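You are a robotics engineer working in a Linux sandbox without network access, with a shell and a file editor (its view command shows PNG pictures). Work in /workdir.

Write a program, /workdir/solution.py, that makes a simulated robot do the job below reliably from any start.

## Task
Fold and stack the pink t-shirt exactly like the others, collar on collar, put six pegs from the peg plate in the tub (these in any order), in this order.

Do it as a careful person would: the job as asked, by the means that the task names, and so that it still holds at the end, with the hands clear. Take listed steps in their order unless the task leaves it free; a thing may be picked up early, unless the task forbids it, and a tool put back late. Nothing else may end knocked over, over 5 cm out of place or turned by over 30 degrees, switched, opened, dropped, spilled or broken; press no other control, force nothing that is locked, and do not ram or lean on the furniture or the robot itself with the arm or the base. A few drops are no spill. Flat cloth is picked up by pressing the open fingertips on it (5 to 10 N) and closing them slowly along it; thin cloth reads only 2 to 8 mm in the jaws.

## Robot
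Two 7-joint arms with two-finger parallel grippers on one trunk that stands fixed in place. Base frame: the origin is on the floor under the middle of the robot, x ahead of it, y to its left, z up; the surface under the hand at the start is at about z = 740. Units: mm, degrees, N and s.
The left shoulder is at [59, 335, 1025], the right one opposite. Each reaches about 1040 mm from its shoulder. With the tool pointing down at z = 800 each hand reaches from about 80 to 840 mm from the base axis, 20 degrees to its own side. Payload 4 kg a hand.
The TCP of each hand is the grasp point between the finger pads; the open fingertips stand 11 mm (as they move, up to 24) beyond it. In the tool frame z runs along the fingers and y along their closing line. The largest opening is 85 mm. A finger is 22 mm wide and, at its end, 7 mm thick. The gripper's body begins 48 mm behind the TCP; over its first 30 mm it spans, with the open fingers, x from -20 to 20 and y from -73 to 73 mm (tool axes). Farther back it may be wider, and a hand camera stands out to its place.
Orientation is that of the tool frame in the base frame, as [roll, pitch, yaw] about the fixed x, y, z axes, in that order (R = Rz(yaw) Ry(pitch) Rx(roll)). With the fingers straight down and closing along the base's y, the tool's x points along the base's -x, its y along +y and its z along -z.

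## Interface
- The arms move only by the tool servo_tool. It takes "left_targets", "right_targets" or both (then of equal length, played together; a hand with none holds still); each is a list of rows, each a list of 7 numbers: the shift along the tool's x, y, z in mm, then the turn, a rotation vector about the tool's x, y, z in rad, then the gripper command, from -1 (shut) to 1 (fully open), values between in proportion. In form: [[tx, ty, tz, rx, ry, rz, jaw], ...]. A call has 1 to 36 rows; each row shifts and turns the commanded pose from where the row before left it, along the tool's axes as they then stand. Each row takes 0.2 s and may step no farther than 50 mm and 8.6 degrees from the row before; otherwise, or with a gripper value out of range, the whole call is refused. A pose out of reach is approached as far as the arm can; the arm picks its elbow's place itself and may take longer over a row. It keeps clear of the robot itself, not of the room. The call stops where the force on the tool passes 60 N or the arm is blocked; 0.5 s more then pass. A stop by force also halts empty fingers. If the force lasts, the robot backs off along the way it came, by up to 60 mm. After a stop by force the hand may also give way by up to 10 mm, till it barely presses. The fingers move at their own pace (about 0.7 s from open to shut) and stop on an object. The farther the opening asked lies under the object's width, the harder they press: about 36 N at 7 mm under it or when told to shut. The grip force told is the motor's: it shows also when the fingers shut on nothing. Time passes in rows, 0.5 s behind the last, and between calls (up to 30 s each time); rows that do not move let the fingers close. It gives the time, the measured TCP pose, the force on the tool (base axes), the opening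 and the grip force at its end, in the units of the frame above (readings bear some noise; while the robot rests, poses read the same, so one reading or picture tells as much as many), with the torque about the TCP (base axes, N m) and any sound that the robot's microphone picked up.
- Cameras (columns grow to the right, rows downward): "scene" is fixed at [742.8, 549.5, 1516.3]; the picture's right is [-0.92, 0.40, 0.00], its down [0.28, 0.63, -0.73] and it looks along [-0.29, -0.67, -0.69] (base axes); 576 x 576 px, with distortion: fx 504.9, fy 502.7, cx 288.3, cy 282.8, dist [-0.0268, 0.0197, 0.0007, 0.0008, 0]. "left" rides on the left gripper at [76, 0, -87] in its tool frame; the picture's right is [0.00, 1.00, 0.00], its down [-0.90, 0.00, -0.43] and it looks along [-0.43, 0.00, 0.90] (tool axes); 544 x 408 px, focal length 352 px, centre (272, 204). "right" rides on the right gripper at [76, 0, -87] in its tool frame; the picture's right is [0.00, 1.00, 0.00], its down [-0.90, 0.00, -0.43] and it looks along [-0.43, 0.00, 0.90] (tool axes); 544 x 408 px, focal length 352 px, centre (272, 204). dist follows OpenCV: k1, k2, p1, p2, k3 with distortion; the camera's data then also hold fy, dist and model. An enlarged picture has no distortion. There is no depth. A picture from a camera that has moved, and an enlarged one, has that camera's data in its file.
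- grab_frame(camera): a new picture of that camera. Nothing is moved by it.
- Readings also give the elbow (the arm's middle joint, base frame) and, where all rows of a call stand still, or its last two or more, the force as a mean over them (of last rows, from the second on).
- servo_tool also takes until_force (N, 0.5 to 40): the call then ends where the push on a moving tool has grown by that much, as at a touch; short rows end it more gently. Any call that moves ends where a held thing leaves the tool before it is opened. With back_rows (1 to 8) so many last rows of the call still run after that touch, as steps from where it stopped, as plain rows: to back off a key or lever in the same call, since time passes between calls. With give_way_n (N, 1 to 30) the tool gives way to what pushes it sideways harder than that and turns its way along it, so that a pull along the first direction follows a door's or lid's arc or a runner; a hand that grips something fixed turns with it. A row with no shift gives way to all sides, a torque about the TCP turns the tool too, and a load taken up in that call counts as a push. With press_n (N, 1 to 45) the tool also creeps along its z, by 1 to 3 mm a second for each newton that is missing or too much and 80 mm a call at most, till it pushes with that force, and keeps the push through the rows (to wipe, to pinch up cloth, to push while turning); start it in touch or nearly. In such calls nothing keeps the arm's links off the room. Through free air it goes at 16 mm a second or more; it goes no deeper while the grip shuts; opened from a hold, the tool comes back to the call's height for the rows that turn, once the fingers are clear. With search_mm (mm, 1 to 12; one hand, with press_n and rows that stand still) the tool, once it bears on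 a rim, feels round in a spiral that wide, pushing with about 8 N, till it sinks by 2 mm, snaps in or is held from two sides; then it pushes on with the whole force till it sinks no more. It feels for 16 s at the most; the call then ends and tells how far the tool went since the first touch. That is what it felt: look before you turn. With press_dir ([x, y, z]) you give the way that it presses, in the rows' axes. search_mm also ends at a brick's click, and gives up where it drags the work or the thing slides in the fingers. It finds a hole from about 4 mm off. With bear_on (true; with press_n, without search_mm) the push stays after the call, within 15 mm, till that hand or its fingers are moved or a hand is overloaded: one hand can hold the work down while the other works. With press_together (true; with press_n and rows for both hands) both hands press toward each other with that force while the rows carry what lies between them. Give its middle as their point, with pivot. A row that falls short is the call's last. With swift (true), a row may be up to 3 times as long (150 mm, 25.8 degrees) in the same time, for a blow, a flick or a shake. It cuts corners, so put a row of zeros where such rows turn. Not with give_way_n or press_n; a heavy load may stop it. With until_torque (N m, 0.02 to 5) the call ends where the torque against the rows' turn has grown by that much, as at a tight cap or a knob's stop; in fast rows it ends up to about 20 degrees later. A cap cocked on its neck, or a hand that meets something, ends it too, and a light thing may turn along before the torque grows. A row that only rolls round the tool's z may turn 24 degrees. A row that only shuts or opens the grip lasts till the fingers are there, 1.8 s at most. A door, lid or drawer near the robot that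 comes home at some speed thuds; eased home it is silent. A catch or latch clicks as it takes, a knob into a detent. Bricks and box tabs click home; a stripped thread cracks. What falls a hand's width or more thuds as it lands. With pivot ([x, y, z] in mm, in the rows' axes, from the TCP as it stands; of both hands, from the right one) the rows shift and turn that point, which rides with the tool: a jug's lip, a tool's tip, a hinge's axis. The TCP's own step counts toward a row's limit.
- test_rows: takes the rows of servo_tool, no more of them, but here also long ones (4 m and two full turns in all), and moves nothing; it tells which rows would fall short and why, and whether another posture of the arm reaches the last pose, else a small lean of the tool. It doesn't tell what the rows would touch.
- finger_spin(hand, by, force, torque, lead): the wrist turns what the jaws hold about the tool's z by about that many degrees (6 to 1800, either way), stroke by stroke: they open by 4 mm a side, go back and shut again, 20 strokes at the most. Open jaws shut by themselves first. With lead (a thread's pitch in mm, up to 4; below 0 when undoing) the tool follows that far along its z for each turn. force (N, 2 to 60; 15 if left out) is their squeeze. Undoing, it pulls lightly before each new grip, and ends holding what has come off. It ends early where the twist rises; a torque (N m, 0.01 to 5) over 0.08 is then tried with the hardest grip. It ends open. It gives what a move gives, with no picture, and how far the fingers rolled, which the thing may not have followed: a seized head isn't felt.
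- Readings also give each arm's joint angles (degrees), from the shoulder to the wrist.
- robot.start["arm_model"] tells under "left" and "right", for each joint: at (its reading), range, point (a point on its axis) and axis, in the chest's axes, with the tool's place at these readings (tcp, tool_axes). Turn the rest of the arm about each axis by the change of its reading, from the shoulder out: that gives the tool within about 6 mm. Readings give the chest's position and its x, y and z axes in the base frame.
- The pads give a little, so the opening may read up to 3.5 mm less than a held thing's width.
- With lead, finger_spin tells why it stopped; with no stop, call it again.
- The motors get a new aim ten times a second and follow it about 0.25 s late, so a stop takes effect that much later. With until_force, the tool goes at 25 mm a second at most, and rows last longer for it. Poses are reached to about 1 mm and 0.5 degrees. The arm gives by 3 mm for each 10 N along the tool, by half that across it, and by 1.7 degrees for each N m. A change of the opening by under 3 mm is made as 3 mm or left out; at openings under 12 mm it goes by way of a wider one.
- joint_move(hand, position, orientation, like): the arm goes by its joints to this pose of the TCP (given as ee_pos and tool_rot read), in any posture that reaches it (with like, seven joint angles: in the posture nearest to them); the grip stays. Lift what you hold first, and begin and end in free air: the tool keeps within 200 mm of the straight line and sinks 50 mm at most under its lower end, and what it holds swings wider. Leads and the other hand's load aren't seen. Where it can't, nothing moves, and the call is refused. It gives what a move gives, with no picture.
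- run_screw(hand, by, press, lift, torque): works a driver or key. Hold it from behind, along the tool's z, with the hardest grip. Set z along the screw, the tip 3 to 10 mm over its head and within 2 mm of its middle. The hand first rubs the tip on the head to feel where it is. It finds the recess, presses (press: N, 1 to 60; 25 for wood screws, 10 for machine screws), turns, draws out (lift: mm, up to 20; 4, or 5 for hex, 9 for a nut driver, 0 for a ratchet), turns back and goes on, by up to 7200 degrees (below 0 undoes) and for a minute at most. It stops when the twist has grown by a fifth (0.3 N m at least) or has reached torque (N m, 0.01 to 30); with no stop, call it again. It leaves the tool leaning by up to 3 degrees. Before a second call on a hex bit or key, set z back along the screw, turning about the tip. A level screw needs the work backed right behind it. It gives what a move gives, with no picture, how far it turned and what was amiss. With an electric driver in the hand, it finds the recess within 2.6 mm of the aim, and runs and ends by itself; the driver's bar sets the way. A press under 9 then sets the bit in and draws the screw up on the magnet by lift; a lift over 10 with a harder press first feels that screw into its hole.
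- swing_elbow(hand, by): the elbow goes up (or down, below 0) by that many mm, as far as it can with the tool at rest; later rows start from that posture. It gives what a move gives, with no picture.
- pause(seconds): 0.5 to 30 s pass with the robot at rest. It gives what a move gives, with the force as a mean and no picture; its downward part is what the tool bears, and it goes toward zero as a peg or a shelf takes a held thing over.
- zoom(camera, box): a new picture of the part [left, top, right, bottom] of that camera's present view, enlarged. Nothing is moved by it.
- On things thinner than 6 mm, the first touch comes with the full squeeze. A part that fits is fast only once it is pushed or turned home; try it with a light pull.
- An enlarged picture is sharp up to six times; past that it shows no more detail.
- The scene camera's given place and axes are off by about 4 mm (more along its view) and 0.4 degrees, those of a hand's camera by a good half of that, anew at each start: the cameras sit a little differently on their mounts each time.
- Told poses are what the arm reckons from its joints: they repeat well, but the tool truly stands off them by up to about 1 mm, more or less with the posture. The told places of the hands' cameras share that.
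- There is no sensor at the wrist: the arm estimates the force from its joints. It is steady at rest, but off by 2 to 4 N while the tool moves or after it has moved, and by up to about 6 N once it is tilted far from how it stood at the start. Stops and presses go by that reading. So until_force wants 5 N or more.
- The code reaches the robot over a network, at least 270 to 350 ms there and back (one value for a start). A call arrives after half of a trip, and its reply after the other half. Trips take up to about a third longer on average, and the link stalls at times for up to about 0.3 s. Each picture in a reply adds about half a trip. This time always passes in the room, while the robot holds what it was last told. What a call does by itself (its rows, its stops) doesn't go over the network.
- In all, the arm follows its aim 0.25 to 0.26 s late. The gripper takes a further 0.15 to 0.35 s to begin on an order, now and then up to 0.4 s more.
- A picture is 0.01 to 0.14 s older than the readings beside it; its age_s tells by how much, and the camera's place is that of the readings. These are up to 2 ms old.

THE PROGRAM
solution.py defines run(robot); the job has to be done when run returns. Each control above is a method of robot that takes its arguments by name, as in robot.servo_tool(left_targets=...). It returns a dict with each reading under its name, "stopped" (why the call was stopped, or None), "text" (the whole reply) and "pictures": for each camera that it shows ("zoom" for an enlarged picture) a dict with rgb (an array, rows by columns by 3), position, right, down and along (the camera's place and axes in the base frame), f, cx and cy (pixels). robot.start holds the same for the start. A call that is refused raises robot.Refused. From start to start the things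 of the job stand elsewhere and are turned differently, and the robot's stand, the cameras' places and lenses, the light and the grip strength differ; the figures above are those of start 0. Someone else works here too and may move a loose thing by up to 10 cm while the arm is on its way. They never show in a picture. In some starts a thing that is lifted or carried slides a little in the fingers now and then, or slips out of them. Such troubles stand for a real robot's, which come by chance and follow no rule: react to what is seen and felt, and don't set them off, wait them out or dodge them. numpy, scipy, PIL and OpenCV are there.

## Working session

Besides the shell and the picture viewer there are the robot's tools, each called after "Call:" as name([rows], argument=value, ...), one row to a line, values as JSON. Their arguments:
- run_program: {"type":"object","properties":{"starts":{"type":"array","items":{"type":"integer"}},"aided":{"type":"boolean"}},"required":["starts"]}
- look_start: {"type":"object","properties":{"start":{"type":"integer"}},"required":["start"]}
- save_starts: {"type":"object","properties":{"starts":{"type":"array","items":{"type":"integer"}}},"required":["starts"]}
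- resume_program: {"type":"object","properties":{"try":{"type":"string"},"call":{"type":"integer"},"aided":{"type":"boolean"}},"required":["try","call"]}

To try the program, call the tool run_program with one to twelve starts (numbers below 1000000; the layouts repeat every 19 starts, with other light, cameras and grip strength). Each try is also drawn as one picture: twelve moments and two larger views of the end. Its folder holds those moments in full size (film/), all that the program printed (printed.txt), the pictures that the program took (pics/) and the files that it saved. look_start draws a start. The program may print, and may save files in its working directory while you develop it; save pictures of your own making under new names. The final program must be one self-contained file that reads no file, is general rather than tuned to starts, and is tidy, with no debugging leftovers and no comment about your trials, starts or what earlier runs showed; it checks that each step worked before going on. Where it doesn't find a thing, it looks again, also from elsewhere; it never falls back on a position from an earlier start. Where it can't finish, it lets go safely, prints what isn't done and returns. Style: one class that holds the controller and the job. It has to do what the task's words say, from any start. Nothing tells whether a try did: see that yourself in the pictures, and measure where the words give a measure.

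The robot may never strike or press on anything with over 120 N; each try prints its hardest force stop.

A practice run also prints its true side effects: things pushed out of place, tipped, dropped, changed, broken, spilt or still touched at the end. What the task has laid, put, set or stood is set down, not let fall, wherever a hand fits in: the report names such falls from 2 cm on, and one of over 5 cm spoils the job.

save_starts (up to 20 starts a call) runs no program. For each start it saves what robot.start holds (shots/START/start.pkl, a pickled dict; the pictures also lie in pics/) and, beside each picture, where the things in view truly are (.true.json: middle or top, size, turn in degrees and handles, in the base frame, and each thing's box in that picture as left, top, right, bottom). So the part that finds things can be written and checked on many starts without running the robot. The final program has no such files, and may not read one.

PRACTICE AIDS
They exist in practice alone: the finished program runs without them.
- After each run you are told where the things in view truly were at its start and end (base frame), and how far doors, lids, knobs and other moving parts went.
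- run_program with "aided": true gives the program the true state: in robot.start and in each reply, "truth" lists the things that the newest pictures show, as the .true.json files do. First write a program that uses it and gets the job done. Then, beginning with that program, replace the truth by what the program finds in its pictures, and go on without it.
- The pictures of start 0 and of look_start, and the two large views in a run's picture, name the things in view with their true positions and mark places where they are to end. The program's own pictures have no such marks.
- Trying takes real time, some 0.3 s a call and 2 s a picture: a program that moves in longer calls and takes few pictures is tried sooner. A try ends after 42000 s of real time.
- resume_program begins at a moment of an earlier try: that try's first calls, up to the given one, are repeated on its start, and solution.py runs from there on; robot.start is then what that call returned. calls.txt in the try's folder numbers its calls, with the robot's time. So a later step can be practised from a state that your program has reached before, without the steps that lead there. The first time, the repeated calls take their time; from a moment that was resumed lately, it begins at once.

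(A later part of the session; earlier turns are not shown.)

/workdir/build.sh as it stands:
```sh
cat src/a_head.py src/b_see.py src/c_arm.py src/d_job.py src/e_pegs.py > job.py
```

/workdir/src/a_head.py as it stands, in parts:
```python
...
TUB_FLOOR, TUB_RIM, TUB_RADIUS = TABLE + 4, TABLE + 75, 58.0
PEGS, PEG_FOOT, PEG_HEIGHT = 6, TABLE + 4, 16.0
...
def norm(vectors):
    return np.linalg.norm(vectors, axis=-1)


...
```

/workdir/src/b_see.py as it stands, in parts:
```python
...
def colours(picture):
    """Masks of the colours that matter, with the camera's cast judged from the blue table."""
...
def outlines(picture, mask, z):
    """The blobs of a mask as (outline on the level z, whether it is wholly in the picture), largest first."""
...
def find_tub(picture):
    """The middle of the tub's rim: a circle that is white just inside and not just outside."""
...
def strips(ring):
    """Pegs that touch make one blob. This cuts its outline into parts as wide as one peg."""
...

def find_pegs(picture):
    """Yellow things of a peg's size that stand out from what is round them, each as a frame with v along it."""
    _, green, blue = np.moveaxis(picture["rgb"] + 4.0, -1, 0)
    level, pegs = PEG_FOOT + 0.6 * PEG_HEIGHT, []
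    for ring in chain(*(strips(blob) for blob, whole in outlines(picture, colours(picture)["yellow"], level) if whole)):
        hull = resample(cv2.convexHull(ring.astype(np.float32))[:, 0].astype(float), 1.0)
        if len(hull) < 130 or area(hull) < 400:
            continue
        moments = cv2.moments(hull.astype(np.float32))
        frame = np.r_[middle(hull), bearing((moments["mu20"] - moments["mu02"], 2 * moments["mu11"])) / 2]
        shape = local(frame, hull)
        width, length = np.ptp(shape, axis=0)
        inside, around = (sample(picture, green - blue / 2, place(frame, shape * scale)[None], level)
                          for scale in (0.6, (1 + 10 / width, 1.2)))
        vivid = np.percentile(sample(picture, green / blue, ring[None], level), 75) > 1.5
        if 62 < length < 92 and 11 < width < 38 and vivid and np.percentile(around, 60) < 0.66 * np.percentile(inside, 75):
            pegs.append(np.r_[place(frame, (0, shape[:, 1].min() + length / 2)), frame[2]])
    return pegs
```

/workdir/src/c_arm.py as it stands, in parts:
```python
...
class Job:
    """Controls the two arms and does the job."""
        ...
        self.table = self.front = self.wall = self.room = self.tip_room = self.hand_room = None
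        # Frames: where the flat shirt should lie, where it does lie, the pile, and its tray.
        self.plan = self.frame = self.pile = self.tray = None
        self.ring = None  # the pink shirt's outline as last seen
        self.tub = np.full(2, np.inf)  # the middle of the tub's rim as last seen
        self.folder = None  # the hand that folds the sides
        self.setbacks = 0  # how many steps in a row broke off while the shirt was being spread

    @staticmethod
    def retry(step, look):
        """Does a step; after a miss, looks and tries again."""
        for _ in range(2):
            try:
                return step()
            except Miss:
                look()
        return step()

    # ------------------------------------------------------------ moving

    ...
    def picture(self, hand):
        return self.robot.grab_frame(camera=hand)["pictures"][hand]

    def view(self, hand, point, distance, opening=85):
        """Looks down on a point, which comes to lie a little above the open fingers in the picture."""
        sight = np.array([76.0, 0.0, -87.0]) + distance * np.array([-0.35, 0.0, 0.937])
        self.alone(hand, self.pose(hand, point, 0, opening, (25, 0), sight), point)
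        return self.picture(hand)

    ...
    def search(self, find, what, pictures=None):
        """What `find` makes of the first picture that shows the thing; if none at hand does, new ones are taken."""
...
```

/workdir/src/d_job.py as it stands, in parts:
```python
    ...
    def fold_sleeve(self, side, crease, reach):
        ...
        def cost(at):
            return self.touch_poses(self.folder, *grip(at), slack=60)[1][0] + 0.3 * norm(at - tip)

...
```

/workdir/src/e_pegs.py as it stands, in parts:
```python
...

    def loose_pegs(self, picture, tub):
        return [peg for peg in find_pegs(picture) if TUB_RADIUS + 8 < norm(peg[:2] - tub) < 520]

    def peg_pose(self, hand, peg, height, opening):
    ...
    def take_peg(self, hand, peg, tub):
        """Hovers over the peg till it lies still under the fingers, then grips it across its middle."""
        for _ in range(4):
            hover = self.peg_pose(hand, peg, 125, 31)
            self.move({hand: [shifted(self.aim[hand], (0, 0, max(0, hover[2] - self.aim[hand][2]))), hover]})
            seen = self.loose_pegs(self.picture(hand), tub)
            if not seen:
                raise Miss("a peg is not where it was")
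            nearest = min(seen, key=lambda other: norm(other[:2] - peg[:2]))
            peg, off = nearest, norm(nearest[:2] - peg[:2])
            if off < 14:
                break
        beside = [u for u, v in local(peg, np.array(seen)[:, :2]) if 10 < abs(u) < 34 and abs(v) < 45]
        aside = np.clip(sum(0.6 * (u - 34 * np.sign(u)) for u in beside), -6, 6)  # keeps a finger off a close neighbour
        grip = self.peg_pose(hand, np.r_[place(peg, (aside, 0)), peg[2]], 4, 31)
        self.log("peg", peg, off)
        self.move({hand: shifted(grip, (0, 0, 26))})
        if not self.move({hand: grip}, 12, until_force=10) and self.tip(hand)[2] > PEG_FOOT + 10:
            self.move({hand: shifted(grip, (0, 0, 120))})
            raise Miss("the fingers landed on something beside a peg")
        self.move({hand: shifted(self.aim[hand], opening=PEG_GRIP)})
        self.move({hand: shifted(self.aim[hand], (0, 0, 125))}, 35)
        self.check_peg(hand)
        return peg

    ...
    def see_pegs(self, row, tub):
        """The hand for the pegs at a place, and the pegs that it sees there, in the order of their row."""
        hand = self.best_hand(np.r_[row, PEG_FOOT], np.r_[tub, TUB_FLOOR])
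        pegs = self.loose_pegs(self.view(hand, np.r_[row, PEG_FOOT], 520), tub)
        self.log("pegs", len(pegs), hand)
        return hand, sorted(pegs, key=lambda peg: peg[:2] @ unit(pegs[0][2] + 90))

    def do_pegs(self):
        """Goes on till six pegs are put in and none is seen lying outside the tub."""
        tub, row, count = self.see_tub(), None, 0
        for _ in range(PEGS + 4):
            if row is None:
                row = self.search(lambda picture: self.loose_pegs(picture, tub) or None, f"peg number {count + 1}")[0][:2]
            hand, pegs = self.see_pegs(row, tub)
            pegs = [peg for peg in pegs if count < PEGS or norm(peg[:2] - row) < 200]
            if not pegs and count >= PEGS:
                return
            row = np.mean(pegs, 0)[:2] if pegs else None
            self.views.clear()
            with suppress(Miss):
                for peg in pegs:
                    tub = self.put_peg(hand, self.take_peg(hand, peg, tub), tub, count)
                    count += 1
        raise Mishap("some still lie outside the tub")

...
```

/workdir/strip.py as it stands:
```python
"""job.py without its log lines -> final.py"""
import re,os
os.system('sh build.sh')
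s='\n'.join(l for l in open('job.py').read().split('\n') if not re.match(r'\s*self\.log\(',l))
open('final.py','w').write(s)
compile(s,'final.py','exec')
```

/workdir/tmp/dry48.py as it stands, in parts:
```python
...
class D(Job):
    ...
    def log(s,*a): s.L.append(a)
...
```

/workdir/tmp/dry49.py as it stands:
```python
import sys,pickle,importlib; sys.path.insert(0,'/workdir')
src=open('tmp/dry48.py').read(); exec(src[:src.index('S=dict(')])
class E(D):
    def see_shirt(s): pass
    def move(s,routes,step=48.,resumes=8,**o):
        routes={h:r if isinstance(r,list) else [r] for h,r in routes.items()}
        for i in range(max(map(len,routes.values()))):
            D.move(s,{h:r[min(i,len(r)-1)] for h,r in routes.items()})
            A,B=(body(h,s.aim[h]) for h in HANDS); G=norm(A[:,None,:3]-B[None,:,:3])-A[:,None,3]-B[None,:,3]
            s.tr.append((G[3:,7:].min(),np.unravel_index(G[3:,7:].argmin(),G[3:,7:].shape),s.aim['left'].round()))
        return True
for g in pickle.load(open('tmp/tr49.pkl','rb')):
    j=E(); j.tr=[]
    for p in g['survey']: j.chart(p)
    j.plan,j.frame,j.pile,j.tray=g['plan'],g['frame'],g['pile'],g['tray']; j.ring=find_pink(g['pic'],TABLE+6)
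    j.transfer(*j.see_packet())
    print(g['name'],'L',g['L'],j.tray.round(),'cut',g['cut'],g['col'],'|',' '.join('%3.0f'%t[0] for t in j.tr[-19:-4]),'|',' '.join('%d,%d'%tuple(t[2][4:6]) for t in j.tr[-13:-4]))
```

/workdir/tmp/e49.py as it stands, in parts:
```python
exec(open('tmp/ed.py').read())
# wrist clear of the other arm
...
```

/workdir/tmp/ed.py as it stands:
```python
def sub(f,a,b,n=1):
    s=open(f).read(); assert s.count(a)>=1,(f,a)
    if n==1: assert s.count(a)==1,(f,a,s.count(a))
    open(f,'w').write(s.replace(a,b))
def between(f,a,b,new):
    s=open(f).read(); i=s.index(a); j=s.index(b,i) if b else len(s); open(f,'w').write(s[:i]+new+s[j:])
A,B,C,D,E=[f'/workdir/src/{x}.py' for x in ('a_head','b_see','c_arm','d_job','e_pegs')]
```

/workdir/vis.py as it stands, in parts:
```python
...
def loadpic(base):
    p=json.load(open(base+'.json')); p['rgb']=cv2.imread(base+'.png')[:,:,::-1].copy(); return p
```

```bash
cd /workdir && cat > tmp/pg49.py <<'E'
import sys,glob,pickle,os; sys.path[:0]=['/workdir','/workdir/tmp']
import numpy as np, job as N, job_v6 as O
from vis import loadpic
fs=sorted(glob.glob('runs/04[79]_start*/pics/*.json')+glob.glob('runs/038_start*/pics/*.json'))+sorted(glob.glob('shots/*/pics/*.json'))
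n=0; out=[]
for f in fs:
    if 'scene' in f or 'true' in f or 'zoom' in f: continue
    try: p=loadpic(f[:-5])
    except Exception: continue
    p={k:(np.array(v) if isinstance(v,list) else v) for k,v in p.items()}; n+=1
    a,b=O.find_pegs(p),N.find_pegs(p)
    new=[x for x in b if all(N.norm(x[:2]-y[:2])>2 for y in a)]; lost=[x for x in a if all(N.norm(x[:2]-y[:2])>2 for y in b)]
    if new or lost:
        tub=N.find_tub(p); out.append((f,new,lost))
        print(f,'new',[x.round().tolist() for x in new],'lost',[x.round().tolist() for x in lost],'tub',None if tub is None else tub.round(),flush=True)
print(n); pickle.dump(out,open('tmp/pg49.pkl','wb'))
E
timeout 560 python3 tmp/pg49.py | cut -c1-200 | tail -70
```

```text
runs/049_start1011/pics/319_right.json new [[311.0, 145.0, -9.0], [320.0, 173.0, -33.0]] lost [] tub [533. 311.]
runs/049_start1011/pics/330_right.json new [[312.0, 144.0, -8.0], [321.0, 173.0, -33.0]] lost [] tub [534. 311.]
runs/049_start1011/pics/331_right.json new [[312.0, 145.0, -8.0], [321.0, 173.0, -33.0]] lost [] tub [534. 310.]
runs/049_start1011/pics/343_right.json new [[312.0, 145.0, -9.0], [320.0, 173.0, -31.0]] lost [] tub [534. 310.]
runs/049_start1011/pics/353_right.json new [[312.0, 144.0, -8.0], [321.0, 173.0, -31.0]] lost [] tub [534. 310.]
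runs/049_start1011/pics/354_right.json new [[312.0, 145.0, -8.0], [321.0, 173.0, -31.0]] lost [] tub [534. 310.]
runs/049_start1011/pics/364_right.json new [[312.0, 145.0, -9.0], [320.0, 174.0, -32.0]] lost [] tub [534. 310.]
runs/049_start1011/pics/372_right.json new [[311.0, 144.0, -8.0], [320.0, 172.0, -31.0]] lost [] tub [533. 310.]
runs/049_start1011/pics/381_right.json new [[311.0, 145.0, -9.0], [320.0, 174.0, -32.0]] lost [] tub [534. 311.]
runs/049_start1011/pics/402_right.json new [[312.0, 145.0, -6.0]] lost [] tub [534. 311.]
runs/049_start1011/pics/417_right.json new [[312.0, 145.0, -9.0], [320.0, 173.0, -32.0]] lost [] tub [534. 310.]
runs/049_start1011/pics/468_right.json new [[311.0, 145.0, -9.0], [320.0, 173.0, -33.0]] lost [] tub [534. 310.]
runs/049_start1011/pics/479_right.json new [[311.0, 146.0, -7.0], [321.0, 173.0, -31.0]] lost [] tub [533. 310.]
runs/049_start1011/pics/490_right.json new [[310.0, 146.0, -7.0], [320.0, 174.0, -31.0]] lost [] tub [534. 310.]
runs/049_start1011/pics/501_right.json new [[312.0, 145.0, -9.0], [322.0, 173.0, -32.0]] lost [] tub [534. 310.]
runs/049_start1011/pics/512_right.json new [[312.0, 145.0, -8.0], [320.0, 174.0, -31.0]] lost [] tub [533. 310.]
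runs/049_start1011/pics/513_right.json new [[312.0, 145.0, -9.0], [320.0, 173.0, -32.0]] lost [] tub [533. 310.]
runs/049_start1011/pics/522_right.json new [[312.0, 145.0, -8.0], [320.0, 174.0, -31.0]] lost [] tub [534. 311.]
runs/049_start1011/pics/530_right.json new [[312.0, 145.0, -7.0], [320.0, 175.0, -29.0]] lost [] tub [534. 310.]
runs/049_start1011/pics/539_right.json new [[312.0, 145.0, -8.0], [319.0, 174.0, -30.0]] lost [] tub [534. 311.]
runs/049_start1011/pics/548_right.json new [[312.0, 145.0, -8.0], [320.0, 173.0, -31.0]] lost [] tub [534. 310.]
runs/049_start1011/pics/561_right.json new [[312.0, 145.0, -9.0], [320.0, 173.0, -31.0]] lost [] tub [534. 310.]
runs/049_start1011/pics/576_right.json new [[311.0, 145.0, -9.0], [320.0, 173.0, -32.0]] lost [] tub [534. 310.]
runs/049_start1011/pics/637_left.json new [[529.0, 300.0, -52.0], [546.0, 315.0, -42.0]] lost [] tub [536. 309.]
runs/049_start1011/pics/648_left.json new [[535.0, 300.0, -54.0], [558.0, 311.0, -51.0]] lost [] tub [538. 305.]
runs/049_start1011/pics/659_left.json new [[537.0, 306.0, 52.0]] lost [] tub [537. 306.]
runs/049_start1013/pics/852_right.json new [[734.0, -198.0, -31.0], [746.0, -177.0, -13.0]] lost [] tub [ 736. -193.]
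runs/049_start1013/pics/863_right.json new [[713.0, -209.0, -58.0], [738.0, -197.0, -42.0]] lost [] tub [ 737. -194.]
runs/049_start1013/pics/874_right.json new [[735.0, -186.0, 71.0]] lost [] tub [ 736. -193.]
runs/049_start1018/pics/411_right.json new [[640.0, -280.0, -36.0]] lost [] tub [ 638. -284.]
runs/049_start1018/pics/422_right.json new [[638.0, -296.0, -40.0], [653.0, -273.0, -41.0]] lost [] tub [ 642. -286.]
runs/049_start1018/pics/434_right.json new [[638.0, -285.0, 61.0]] lost [] tub [ 642. -287.]
runs/049_start1018/pics/445_right.json new [[639.0, -282.0, 61.0]] lost [] tub [ 642. -287.]
runs/049_start1021/pics/005_left.json new [[362.0, 591.0, 89.0], [420.0, 590.0, -90.0]] lost [] tub [649.  41.]
runs/049_start1021/pics/206_left.json new [[650.0, 43.0, -63.0]] lost [] tub [644.  39.]
runs/049_start1021/pics/218_left.json new [[639.0, 35.0, -70.0], [660.0, 46.0, -62.0]] lost [] tub [645.  37.]
runs/049_start1021/pics/230_left.json new [[643.0, 39.0, 27.0]] lost [] tub [643.  35.]
runs/049_start1021/pics/242_left.json new [[644.0, 39.0, 27.0], [628.0, 64.0, 41.0]] lost [] tub [643.  35.]
runs/049_start1041/pics/005_left.json new [[407.0, 589.0, 90.0]] lost [] tub [691. 120.]
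runs/049_start1041/pics/180_left.json new [[448.0, 124.0, 57.0], [423.0, 140.0, 53.0]] lost [] tub [689. 126.]
runs/049_start1041/pics/192_left.json new [[449.0, 124.0, 58.0], [423.0, 140.0, 54.0]] lost [] tub [683. 118.]
runs/049_start1041/pics/215_left.json new [[684.0, 116.0, -69.0], [705.0, 128.0, -62.0]] lost [] tub [692. 118.]
runs/049_start1041/pics/227_left.json new [[583.0, 255.0, 46.0]] lost [] tub [688. 116.]
runs/049_start1041/pics/239_left.json new [[686.0, 118.0, 33.0], [664.0, 138.0, 40.0]] lost [] tub [688. 115.]
runs/049_start1047/pics/005_left.json new [[342.0, 458.0, -0.0], [343.0, 515.0, 1.0]] lost [] tub [600.  11.]
runs/049_start1047/pics/539_left.json new [[308.0, -92.0, -6.0], [319.0, -59.0, -25.0]] lost [] tub [599.  13.]
runs/049_start1047/pics/543_left.json new [[309.0, -92.0, -7.0], [320.0, -60.0, -25.0]] lost [] tub None
runs/049_start1047/pics/573_left.json new [[596.0, 13.0, -69.0]] lost [] tub [588.   8.]
runs/049_start1047/pics/584_left.json new [[579.0, -0.0, -70.0], [602.0, 10.0, -65.0]] lost [] tub [590.   4.]
runs/049_start1047/pics/591_left.json new [[309.0, -92.0, -7.0], [319.0, -60.0, -25.0]] lost [] tub None
runs/049_start1047/pics/595_right.json new [[591.0, -10.0, -17.0]] lost [] tub [590.   3.]
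runs/049_start1047/pics/606_left.json new [[592.0, -20.0, -25.0], [343.0, 458.0, -0.0], [341.0, 481.0, -12.0]] lost [] tub [591.   3.]
runs/049_start1047/pics/610_left.json new [[316.0, 487.0, 88.0], [373.0, 487.0, 89.0]] lost [] tub None
runs/049_start1048/pics/204_left.json new [[623.0, 86.0, -70.0], [647.0, 98.0, -72.0]] lost [] tub [645.  96.]
runs/049_start1048/pics/215_left.json new [[638.0, 94.0, -77.0], [663.0, 102.0, -74.0]] lost [] tub [645.  97.]
runs/049_start1048/pics/227_left.json new [[649.0, 92.0, 17.0], [642.0, 119.0, 19.0]] lost [] tub [650.  94.]
runs/049_start1048/pics/239_left.json new [[648.0, 96.0, 16.0]] lost [] tub [650.  94.]
runs/049_start1051/pics/245_right.json new [[742.0, -201.0, -33.0], [750.0, -179.0, -22.0]] lost [] tub [ 741. -199.]
runs/049_start1051/pics/257_right.json new [[744.0, -202.0, -37.0], [757.0, -182.0, -29.0]] lost [] tub [ 743. -200.]
runs/049_start1051/pics/269_right.json new [[611.0, -156.0, -28.0], [618.0, -133.0, -20.0]] lost [] tub [ 742. -202.]
runs/049_start1065/pics/005_left.json new [[316.0, 493.0, 89.0], [374.0, 491.0, 89.0]] lost [] tub [592. -13.]
runs/049_start1065/pics/198_right.json new [[396.0, 8.0, 88.0], [369.0, 11.0, 83.0]] lost [] tub [592. -20.]
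runs/049_start1065/pics/210_right.json new [[591.0, -2.0, -8.0]] lost [] tub [591. -18.]
runs/049_start1065/pics/222_right.json new [[589.0, -25.0, -21.0], [594.0, -0.0, -12.0]] lost [] tub [593. -18.]
runs/049_start1065/pics/233_right.json new [[593.0, -20.0, 86.0], [566.0, -18.0, 90.0]] lost [] tub [596. -18.]
runs/049_start1065/pics/248_right.json new [[594.0, -20.0, 76.0], [567.0, -13.0, 84.0], [544.0, 1.0, 72.0]] lost [] tub [595. -18.]
shots/1032/pics/000_left.json new [[516.0, 339.0, 89.0]] lost [] tub None
shots/1033/pics/000_left.json new [[343.0, 821.0, -1.0]] lost [] tub None
shots/1078/pics/000_left.json new [[361.0, 591.0, 89.0], [419.0, 590.0, 89.0]] lost [] tub None
1732
```

```bash
cd /workdir && cat > tmp/e50.py <<'E'
exec(open('tmp/ed.py').read())
sub(D,'+ 0.3 * norm(at - tip)','+ 0.6 * norm(at - tip)')
between(B,'def find_pegs(picture):','        hull = resample','''def find_pegs(picture, row=(np.inf, np.inf)):
    """Yellow things of a peg's size that stand out from what is round them, each as a frame with v along it.

    Near `row`, where pegs are known to lie, a larger blob is taken for several of them."""
    _, green, blue = np.moveaxis(picture["rgb"] + 4.0, -1, 0)
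    level, pegs = PEG_FOOT + 0.6 * PEG_HEIGHT, []
    blobs = [blob for blob, whole in outlines(picture, colours(picture)["yellow"], level) if whole]
    for ring in chain(*(strips(blob) if norm(blob.mean(0) - row) < 200 else [blob] for blob in blobs)):
''')
sub(E,'''    def loose_pegs(self, picture, tub):
        return [peg for peg in find_pegs(picture) if TUB_RADIUS + 8 < norm(peg[:2] - tub) < 520]
''','''    @staticmethod
    def loose_pegs(pegs, tub):
        return [peg for peg in pegs if TUB_RADIUS + 8 < norm(peg[:2] - tub) < 520]
''')
sub(E,'self.loose_pegs(self.picture(hand), tub)','self.loose_pegs(find_pegs(self.picture(hand), peg[:2]), tub)')
sub(E,'self.loose_pegs(self.view(hand, np.r_[row, PEG_FOOT], 520), tub)','self.loose_pegs(find_pegs(self.view(hand, np.r_[row, PEG_FOOT], 520), row), tub)')
sub(E,'self.search(lambda picture: self.loose_pegs(picture, tub) or None, f"peg number {count + 1}")[0][:2]','self.search(lambda picture: self.loose_pegs(find_pegs(picture), tub) or None, "a peg")[0][:2]')
E
python3 tmp/e50.py && sh build.sh && cat > tmp/pg50.py <<'E'
import sys,glob,pickle,os; sys.path[:0]=['/workdir','/workdir/tmp']
import numpy as np, job as N, job_v6 as O,re
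for r in sorted(glob.glob('runs/049_start*')):
    L=open(r+'/log.txt').read().split('\n'); tub=None; row=None; res=[]
    for i,l in enumerate(L):
        m=re.search(r'PIC (\S+do_pegs)',l)
        if not m: continue
        d=pickle.load(open(f'{r}/{m[1]}.pkl','rb')); p=d['pic']
        if tub is None: tub=N.find_tub(p); a=O.find_pegs(p); row=a[0][:2] if a else None; continue
        if 'see_pegs' in d['stage'] or 'take_peg' in d['stage']:
            a=N.Job.loose_pegs(O.find_pegs(p),tub)
            if row is None: row=a[0][:2]
            b=N.Job.loose_pegs(N.find_pegs(p,row),tub); res.append(f"{d['stage'][1][0]}{len(a)}/{len(b)}")
            if b: row=np.mean(b,0)[:2]
    print(r,*res)
E
python3 tmp/pg50.py; python3 tmp/sl49.py job; python3 tmp/dry49.py job | sed -E 's/cut.*tab [0-9.]+//'
```

```text
runs/049_start1011 s6/6 t5/5 t5/5 t4/4 t3/3 t2/2 t1/1 s0/0
runs/049_start1013 s6/6 t5/5 t5/5 t4/4 t3/3 t2/2 t1/1 s0/0
runs/049_start1018 s6/6 t5/5 t5/5 t4/4 t3/3 t2/2 t1/1 s0/0
runs/049_start1021 s6/6 t3/3 t4/4 t3/3 t2/2 t2/2 t1/1 s0/0
runs/049_start1041 s6/6 t4/4 t5/5 t4/4 t3/3 t2/2 t1/1 s0/0
runs/049_start1047 s4/6 t6/6 t5/5 t4/4 t1/1 s0/2
runs/049_start1048 s6/6 t4/4 t5/5 t4/4 t3/3 t2/2 t1/1 s0/0
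runs/049_start1051 s6/6 t5/5 t5/5 t4/4 t3/3 t2/2 t1/1 s0/0
runs/049_start1065 s5/5 t5/5 t5/5 t4/4 t3/3 t2/2 s1/1 t1/1 s0/0
runs/049_start1094
025_start277 L 11 tip [194.0, 88.0] held [164.0, 83.0] -> 160 107 cost 10 [11. 16.  3.]
028_start311 L 7 tip [231.0, 141.0] held [200.0, 140.0] -> 194 148 cost 35 [-8. 48. -7.]
028_start316 L 12 tip [233.0, 130.0] held [196.0, 129.0] -> 197 144 cost 21 [-7. 36. -4.]
041_start407 L 8 tip [235.0, 128.0] held [198.0, 128.0] -> 199 144 cost 22 [-5. 36. -3.]
041_start408 L 9 tip [243.0, 122.0] held [212.0, 118.0] -> 201 144 cost 21 [-6. 36. -4.]
041_start411 L 12 tip [239.0, 125.0] held [201.0, 125.0] -> 203 143 cost 21 [-6. 36. -4.]
049_start1013 L 6 tip [210.0, 100.0] held [148.0, 102.0] -> 161 147 cost 4 [0. 8. 0.]
049_start1013 L 6 tip [226.0, 102.0] held [165.0, 105.0] -> 175 148 cost 8 [7. 0. 0.]
049_start1013 L 6 tip [-239.0, 120.0] held [-187.0, 127.0] -> -183 152 cost 10 [8. 0. 0.]
049_start1018 L 11 tip [186.0, 78.0] held [113.0, 81.0] -> 144 112 cost 5 [11.  8.  2.]
049_start1018 L 11 tip [200.0, 103.0] held [149.0, 104.0] -> 150 147 cost 5 [4. 8. 1.]
049_start1094 L 11 tip [175.0, 70.0] held [113.0, 71.0] -> 135 116 cost 1 [10.  0.  0.]
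1011#0 L 4 [ 394. -443. -160.]  | 221 218 192 183 182 177 167 151  88  55  48  69 155 153 145 | 8,-29 9,-29 10,-28 3,-40 3,-40 7,-28 -5,-34 -18,-39 -21,-41Traceback (most recent call last):
  File "/workdir/tmp/dry49.py", line 16, in <module>
    j.transfer(*j.see_packet())
                ~~~~~~~~~~~~^^
  File "/workdir/job.py", line 1032, in see_packet
    raise Undone("the collar is not in the middle of the folded shirt")
job.Undone: the collar is not in the middle of the folded shirt
```

```bash
cd /workdir && (timeout 570 python3 tmp/dry48.py job > tmp/d_new.txt & timeout 570 python3 tmp/dry48.py job_v6 > tmp/d_old.txt; wait); paste -d'\n' tmp/d_old.txt tmp/d_new.txt | cut -c1-170 | head -80
```

```text
025_266     L 0 [ 396. -564. -180.] gap  22 jut  14 centre 121 plan  48 grip  58 [] pinch  19 inset [6. 4.] arms 27 strain 5 lean 52 stray 7
025_266     L 0 [ 396. -564. -180.] gap  22 jut  14 centre 121 plan  48 grip  58 [] pinch  19 inset [6. 4.] arms 27 strain 3 lean 56 stray 7
025_268     L 2 [ 396. -540. -170.] gap  17 jut -19 centre 171 plan  22 grip   9 [] pinch  24 inset [3. 4.] arms 3 strain 3 lean 55 stray -2
025_268     L 2 [ 396. -540. -170.] gap  17 jut -19 centre 171 plan  22 grip   9 [] pinch  24 inset [3. 4.] arms 29 strain 4 lean 50 stray -2
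025_272     L 6 [ 420. -576. -160.] gap  22 jut 119 centre  45 plan 403 grip 199 [68. 49.  2.] pinch  25 inset [5. 1.] arms -3 strain 1 lean 58 stray 2
025_272     L 6 [ 420. -576. -160.] gap  22 jut 119 centre  45 plan 403 grip 199 [68. 49.  2.] pinch  25 inset [5. 1.] arms 53 strain 1 lean 58 stray 2
025_276     L10 [ 396. -216.  180.] gap 123 jut -86 centre 221 plan   3 grip  15 [] pinch  30 inset [1. 4.] arms 32 strain 6 lean 42 stray -2
025_276     L10 [ 396. -216.  180.] gap 123 jut -86 centre 221 plan   3 grip  15 [] pinch  30 inset [1. 4.] arms 32 strain 5 lean 42 stray -2
025_277     L11 [ 348. -612. -160.] gap  31 jut  91 centre  73 plan 235 grip 178 [  3. 158.   1.] pinch  28 inset [1. 2.] arms -6 strain 2 lean 63 stray -2
025_277     L11 [ 348. -612. -160.] gap  31 jut  91 centre  73 plan 235 grip 178 [  3. 158.   1.] pinch  28 inset [1. 2.] arms 52 strain 2 lean 63 stray -2
025_281     L15 [ 456. -444. -170.] gap  19 jut  21 centre 131 plan  15 grip  11 [] pinch  23 inset [1. 9.] arms 37 strain 6 lean 47 stray -9
025_281     L15 [ 456. -444. -170.] gap  19 jut  21 centre 131 plan  15 grip  11 [] pinch  23 inset [1. 9.] arms 37 strain 6 lean 43 stray -9
025_289     L 4 [ 396. -456. -160.] gap 144 jut -57 centre 221 plan  11 grip  10 [] pinch  27 inset [ 2. 12.] arms 10 strain 3 lean 47 stray -13
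025_289     L 4 [ 396. -456. -160.] gap 144 jut -57 centre 221 plan  11 grip  10 [] pinch  27 inset [ 2. 12.] arms 20 strain 0 lean 47 stray -13
025_291     L 6 [ 432. -540. -170.] gap  22 jut  95 centre  57 plan 372 grip 170 [75. 30.  3.] pinch  35 inset [ 3. 20.] arms 57 strain 2 lean 69 stray -21
025_291     L 6 [ 432. -540. -170.] gap  22 jut  95 centre  57 plan 372 grip 170 [75. 30.  3.] pinch  35 inset [ 3. 20.] arms 67 strain 3 lean 67 stray -21
025_293     L 8 [ 420. -456. -170.] gap  21 jut   7 centre 145 plan  11 grip  10 [] pinch  24 inset [ 2. 13.] arms 35 strain 5 lean 53 stray -10
025_293     L 8 [ 420. -456. -170.] gap  21 jut   7 centre 145 plan  11 grip  10 [] pinch  24 inset [ 2. 13.] arms 35 strain 7 lean 45 stray -10
025_296     L11 [ 348. -564. -170.] gap  27 jut  79 centre  73 plan 220 grip 241 [  3. 241.  18.] pinch  65 inset [2. 4.] arms 6 strain 3 lean 61 stray -5
025_296     L11 [ 348. -564. -170.] gap  27 jut  79 centre  73 plan 220 grip 241 [  3. 241.  18.] pinch  65 inset [2. 4.] arms 40 strain 3 lean 61 stray -5
025_297     L12 [ 396. -516. -180.] gap  16 jut -36 centre 171 plan  22 grip   9 [] pinch  20 inset [ 1. 15.] arms 22 strain 1 lean 52 stray -13
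025_297     L12 [ 396. -516. -180.] gap  16 jut -36 centre 171 plan  22 grip   9 [] pinch  20 inset [ 1. 15.] arms 22 strain 1 lean 52 stray -13
025_302     L17 [ 432. -516. -180.] gap  20 jut  28 centre 107 plan  52 grip  20 [] pinch  20 inset [2. 3.] arms 32 strain 9 lean 52 stray -3
025_302     L17 [ 432. -516. -180.] gap  20 jut  28 centre 107 plan  52 grip  20 [] pinch  20 inset [2. 3.] arms 32 strain 9 lean 52 stray -3
028_307     L 3 [ 396. -516. -180.] gap  19 jut  14 centre 121 plan  23 grip  10 [] pinch  24 inset [2. 6.] arms 39 strain 2 lean 57 stray -2
028_307     L 3 [ 396. -516. -180.] gap  19 jut  14 centre 121 plan  23 grip  10 [] pinch  24 inset [2. 6.] arms 39 strain 2 lean 57 stray -2
028_309     L 5 [ 492. -384. -160.] gap 139 jut -53 centre 217 plan   7 grip   7 [] pinch  32 inset [1. 2.] arms 35 strain 9 lean 49 stray 2
028_309     L 5 [ 492. -384. -160.] gap 139 jut -53 centre 217 plan   7 grip   7 [] pinch  32 inset [1. 2.] arms 35 strain 12 lean 49 stray 2
028_310     L 6 [ 432. -516. -170.] gap  28 jut  95 centre  57 plan 255 grip 164 [74. 26.  3.] pinch  32 inset [5. 3.] arms 66 strain 3 lean 63 stray 0
028_310     L 6 [ 432. -516. -170.] gap  28 jut  95 centre  57 plan 255 grip 164 [74. 26.  3.] pinch  32 inset [5. 3.] arms 71 strain 6 lean 63 stray 0
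028_311     L 7 [ 420. -396. -160.] gap  87 jut -31 centre 195 plan   7 grip   8 [] pinch  29 inset [3. 6.] arms 37 strain 2 lean 46 stray 1
028_311     L 7 [ 420. -396. -160.] gap  87 jut -31 centre 195 plan   7 grip   8 [] pinch  29 inset [3. 6.] arms 37 strain 2 lean 46 stray 1
028_313     L 9 [ 396. -516. -180.] gap  16 jut -36 centre 171 plan  22 grip  12 [] pinch  24 inset [0. 7.] arms 32 strain 3 lean 57 stray -5
028_313     L 9 [ 396. -516. -180.] gap  16 jut -36 centre 171 plan  22 grip  12 [] pinch  24 inset [0. 7.] arms 32 strain 6 lean 57 stray -5
028_315     L11 [ 336. -612. -160.] gap  28 jut 103 centre  61 plan 270 grip 182 [  3. 173.   0.] pinch  29 inset [2. 4.] arms -3 strain 0 lean 59 stray -7
028_315     L11 [ 336. -612. -160.] gap  28 jut 103 centre  61 plan 270 grip 182 [  3. 173.   0.] pinch  29 inset [2. 4.] arms 53 strain 0 lean 60 stray -7
028_316     L12 [ 396. -540. -180.] gap  23 jut -36 centre 171 plan  24 grip   9 [] pinch  24 inset [6. 2.] arms 33 strain 6 lean 56 stray 4
028_316     L12 [ 396. -540. -180.] gap  23 jut -36 centre 171 plan  24 grip   9 [] pinch  24 inset [6. 2.] arms 33 strain 1 lean 60 stray 4
028_321     L17 [ 444. -540. -160.] gap  23 jut  45 centre 119 plan  77 grip  42 [] pinch  19 inset [3. 4.] arms 20 strain 9 lean 47 stray -12
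028_321     L17 [ 444. -540. -160.] gap  23 jut  45 centre 119 plan  77 grip  42 [] pinch  19 inset [3. 4.] arms 28 strain 9 lean 52 stray -12
028_322     L18 [ 396. -552. -180.] gap  17 jut  14 centre 121 plan  32 grip  12 [] pinch  22 inset [2. 6.] arms 24 strain 6 lean 52 stray 2
028_322     L18 [ 396. -552. -180.] gap  17 jut  14 centre 121 plan  32 grip  12 [] pinch  22 inset [2. 6.] arms 24 strain 2 lean 60 stray 2
028_329     L 6 [ 444. -552. -170.] gap  25 jut  83 centre  69 plan 274 grip 139 [82. 25.  3.] pinch  36 inset [0. 4.] arms 66 strain 0 lean 68 stray -6
028_329     L 6 [ 444. -552. -170.] gap  25 jut  83 centre  69 plan 274 grip 139 [82. 25.  3.] pinch  36 inset [0. 4.] arms 66 strain 0 lean 68 stray -6
028_334     L11 [ 336. -624. -160.] gap  21 jut 103 centre  61 plan 297 grip 170 [  3. 140.   0.] pinch  30 inset [4. 2.] arms -1 strain 3 lean 63 stray -5
028_334     L11 [ 336. -624. -160.] gap  21 jut 103 centre  61 plan 297 grip 170 [  3. 140.   0.] pinch  30 inset [4. 2.] arms 51 strain 1 lean 63 stray -5
038_1717    L 7 [ 408. -408. -160.] gap 115 jut -19 centre 183 plan   7 grip   8 [] pinch  28 inset [ 1. 11.] arms 33 strain 2 lean 46 stray -8
038_1717    L 7 [ 408. -408. -160.] gap 115 jut -19 centre 183 plan   7 grip   8 [] pinch  28 inset [ 1. 11.] arms 30 strain 5 lean 46 stray -8
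038_4768    L18 [ 396. -552. -180.] gap  20 jut  14 centre 121 plan  37 grip  12 [] pinch  22 inset [2. 0.] arms 24 strain 4 lean 56 stray 8
038_4768    L18 [ 396. -552. -180.] gap  20 jut  14 centre 121 plan  37 grip  12 [] pinch  22 inset [2. 0.] arms 24 strain 5 lean 60 stray 8
038_14774   L11 [ 336. -528. -170.] gap  29 jut  91 centre  61 plan 265 grip 191 [  3. 191.  18.] pinch  37 inset [2. 8.] arms 12 strain 0 lean 62 stray -5
038_14774   L11 [ 336. -528. -170.] gap  29 jut  91 centre  61 plan 265 grip 191 [  3. 191.  18.] pinch  37 inset [2. 8.] arms 13 strain 0 lean 62 stray -5
038_19016   L16 [ 396. -468. -170.] gap  22 jut -19 centre 171 plan  11 grip   9 [] pinch  25 inset [4. 3.] arms 35 strain 5 lean 44 stray -3
038_19016   L16 [ 396. -468. -170.] gap  22 jut -19 centre 171 plan  11 grip   9 [] pinch  25 inset [4. 3.] arms 35 strain 0 lean 53 stray -3
038_58904   L 4 [ 396. -432. -160.] gap 129 jut -57 centre 221 plan  10 grip  10 [] pinch  28 inset [ 1. 11.] arms 24 strain 0 lean 49 stray -11
038_58904   L 4 [ 396. -432. -160.] gap 129 jut -57 centre 221 plan  10 grip  10 [] pinch  28 inset [ 1. 11.] arms 25 strain 1 lean 49 stray -11
038_97851   L 1 [ 384. -600. -170.] gap  20 jut  -7 centre 159 plan  69 grip  11 [] pinch  22 inset [3. 6.] arms 12 strain 2 lean 62 stray -2
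038_97851   L 1 [ 384. -600. -170.] gap  20 jut  -7 centre 159 plan  69 grip  11 [] pinch  22 inset [3. 6.] arms 39 strain 2 lean 58 stray -2
038_228022  L 3 [ 408. -516. -180.] gap  18 jut   2 centre 133 plan  23 grip  10 [] pinch  24 inset [1. 3.] arms 38 strain 6 lean 49 stray -4
038_228022  L 3 [ 408. -516. -180.] gap  18 jut   2 centre 133 plan  23 grip  10 [] pinch  24 inset [1. 3.] arms 38 strain 7 lean 53 stray -4
038_380225  L16 [ 396. -468. -170.] gap  15 jut -19 centre 171 plan  11 grip   9 [] pinch  26 inset [3. 3.] arms 37 strain 4 lean 49 stray 7
038_380225  L16 [ 396. -468. -170.] gap  15 jut -19 centre 171 plan  11 grip   9 [] pinch  26 inset [3. 3.] arms 36 strain 6 lean 49 stray 7
038_503513  L13 [ 396. -528. -180.] gap  23 jut -36 centre 171 plan  24 grip  13 [] pinch  24 inset [6. 2.] arms 40 strain 5 lean 57 stray 11
038_503513  L13 [ 396. -528. -180.] gap  23 jut -36 centre 171 plan  24 grip  13 [] pinch  24 inset [6. 2.] arms 40 strain 6 lean 53 stray 11
038_633337  L10 [ 396. -216.  180.] gap 122 jut -86 centre 221 plan   3 grip  15 [] pinch  27 inset [0. 2.] arms 25 strain 12 lean 35 stray 6
038_633337  L10 [ 396. -216.  180.] gap 122 jut -86 centre 221 plan   3 grip  15 [] pinch  27 inset [0. 2.] arms 25 strain 0 lean 39 stray 6
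041_406     L 7 [ 420. -396. -160.] gap 108 jut -31 centre 195 plan   7 grip   8 [] pinch  27 inset [-0.  1.] arms 30 strain 5 lean 46 stray -15
041_406     L 7 [ 420. -396. -160.] gap 108 jut -31 centre 195 plan   7 grip   8 [] pinch  27 inset [-0.  1.] arms 31 strain 0 lean 49 stray -15
041_407     L 8 [ 444. -420. -170.] gap  19 jut -17 centre 169 plan  10 grip  10 [] pinch  26 inset [2. 3.] arms 32 strain 2 lean 53 stray -1
041_407     L 8 [ 444. -420. -170.] gap  19 jut -17 centre 169 plan  10 grip  10 [] pinch  26 inset [2. 3.] arms 32 strain 4 lean 53 stray -1
041_408     L 9 [ 396. -516. -180.] gap  18 jut -36 centre 171 plan  22 grip  12 [] pinch  24 inset [3. 3.] arms 32 strain 2 lean 57 stray 0
041_408     L 9 [ 396. -516. -180.] gap  18 jut -36 centre 171 plan  22 grip  12 [] pinch  24 inset [3. 3.] arms 32 strain 2 lean 57 stray 0
041_411     L12 [ 384. -552. -180.] gap  20 jut -24 centre 159 plan  30 grip   9 [] pinch  24 inset [0. 1.] arms 15 strain 6 lean 52 stray -0
041_411     L12 [ 384. -552. -180.] gap  20 jut -24 centre 159 plan  30 grip   9 [] pinch  24 inset [0. 1.] arms 37 strain 1 lean 60 stray -0
041_412     L13 [ 396. -528. -180.] gap  15 jut -36 centre 171 plan  24 grip  13 [] pinch  24 inset [2. 4.] arms 34 strain 0 lean 56 stray 1
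041_412     L13 [ 396. -528. -180.] gap  15 jut -36 centre 171 plan  24 grip  13 [] pinch  24 inset [2. 4.] arms 34 strain 1 lean 56 stray 1
041_414     L15 [ 468. -420. -170.] gap  21 jut   9 centre 143 plan  13 grip  11 [] pinch  27 inset [2. 3.] arms 24 strain 5 lean 52 stray -2
041_414     L15 [ 468. -420. -170.] gap  21 jut   9 centre 143 plan  13 grip  11 [] pinch  27 inset [2. 3.] arms 24 strain 7 lean 48 stray -2
047_401     L 2 [ 384. -576. -170.] gap  18 jut  -7 centre 159 plan  39 grip   9 [] pinch  23 inset [1. 6.] arms 14 strain 1 lean 58 stray -10
047_401     L 2 [ 384. -576. -170.] gap  18 jut  -7 centre 159 plan  39 grip   9 [] pinch  23 inset [1. 6.] arms 40 strain 2 lean 58 stray -10
```

```bash
cd /workdir && python3 strip.py && cp final.py solution.py && cp final.py tmp/final_v7.py && wc solution.py && awk '{ if (length($0)>120) c++ } END {print c+0}' solution.py && grep -n "log\|debug\|print(" solution.py | head -30; python3 -c "import ast;ast.parse(open('solution.py').read())"
```

```text
 1397  9266 74364 solution.py
25
200:    red, green, blue = np.moveaxis(np.log(rgb + 4), -1, 0)
205:    pale = np.clip((np.log(259) - green) / 0.42, 0.12, 1)  # in glare the red is cut off, and pink looks that much paler
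238:    shade = np.log(picture["rgb"][..., 1] + 4.0)
252:        shade = cv2.GaussianBlur(np.log(picture["rgb"][..., 1] + 4.0), (0, 0), 1.0)
1391:                print(f"Not done: {', '.join(steps)} ({mishap})")
```

```bash
cd /workdir && uptime && ls -lt --time-style=full-iso . src tmp | grep -v '^total' | awk '{print $6,$7,$9}' | sort -r | head -14; ls -d */ ; ls -lt --time-style=full-iso tries 2>/dev/null | head -5; awk '{ if (length($0)>120) print length($0) }' solution.py | sort -n | tail -3
```

```text
 21:24:15 up 1 day,  6:15,  0 users,  load average: 0.02, 0.01, 0.00
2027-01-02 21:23:52.271580816 final_v7.py
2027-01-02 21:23:52.269294834 tmp
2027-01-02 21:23:52.269294834 solution.py
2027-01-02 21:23:52.237895972 final.py
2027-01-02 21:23:52.229085024 job.py
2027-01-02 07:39:17.302998254 d_new.txt
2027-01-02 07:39:15.526998179 d_old.txt
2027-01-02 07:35:35.150988884 pg50.py
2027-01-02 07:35:35.141516824 e_pegs.py
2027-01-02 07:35:35.141063513 b_see.py
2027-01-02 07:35:35.140686513 d_job.py
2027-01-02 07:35:35.119174138 e50.py
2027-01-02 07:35:09.269169348 pg49.pkl
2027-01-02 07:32:14.334980414 pg49.py
__pycache__/
pics/
runs/
shots/
src/
start0/
tmp/
132
135
136
```

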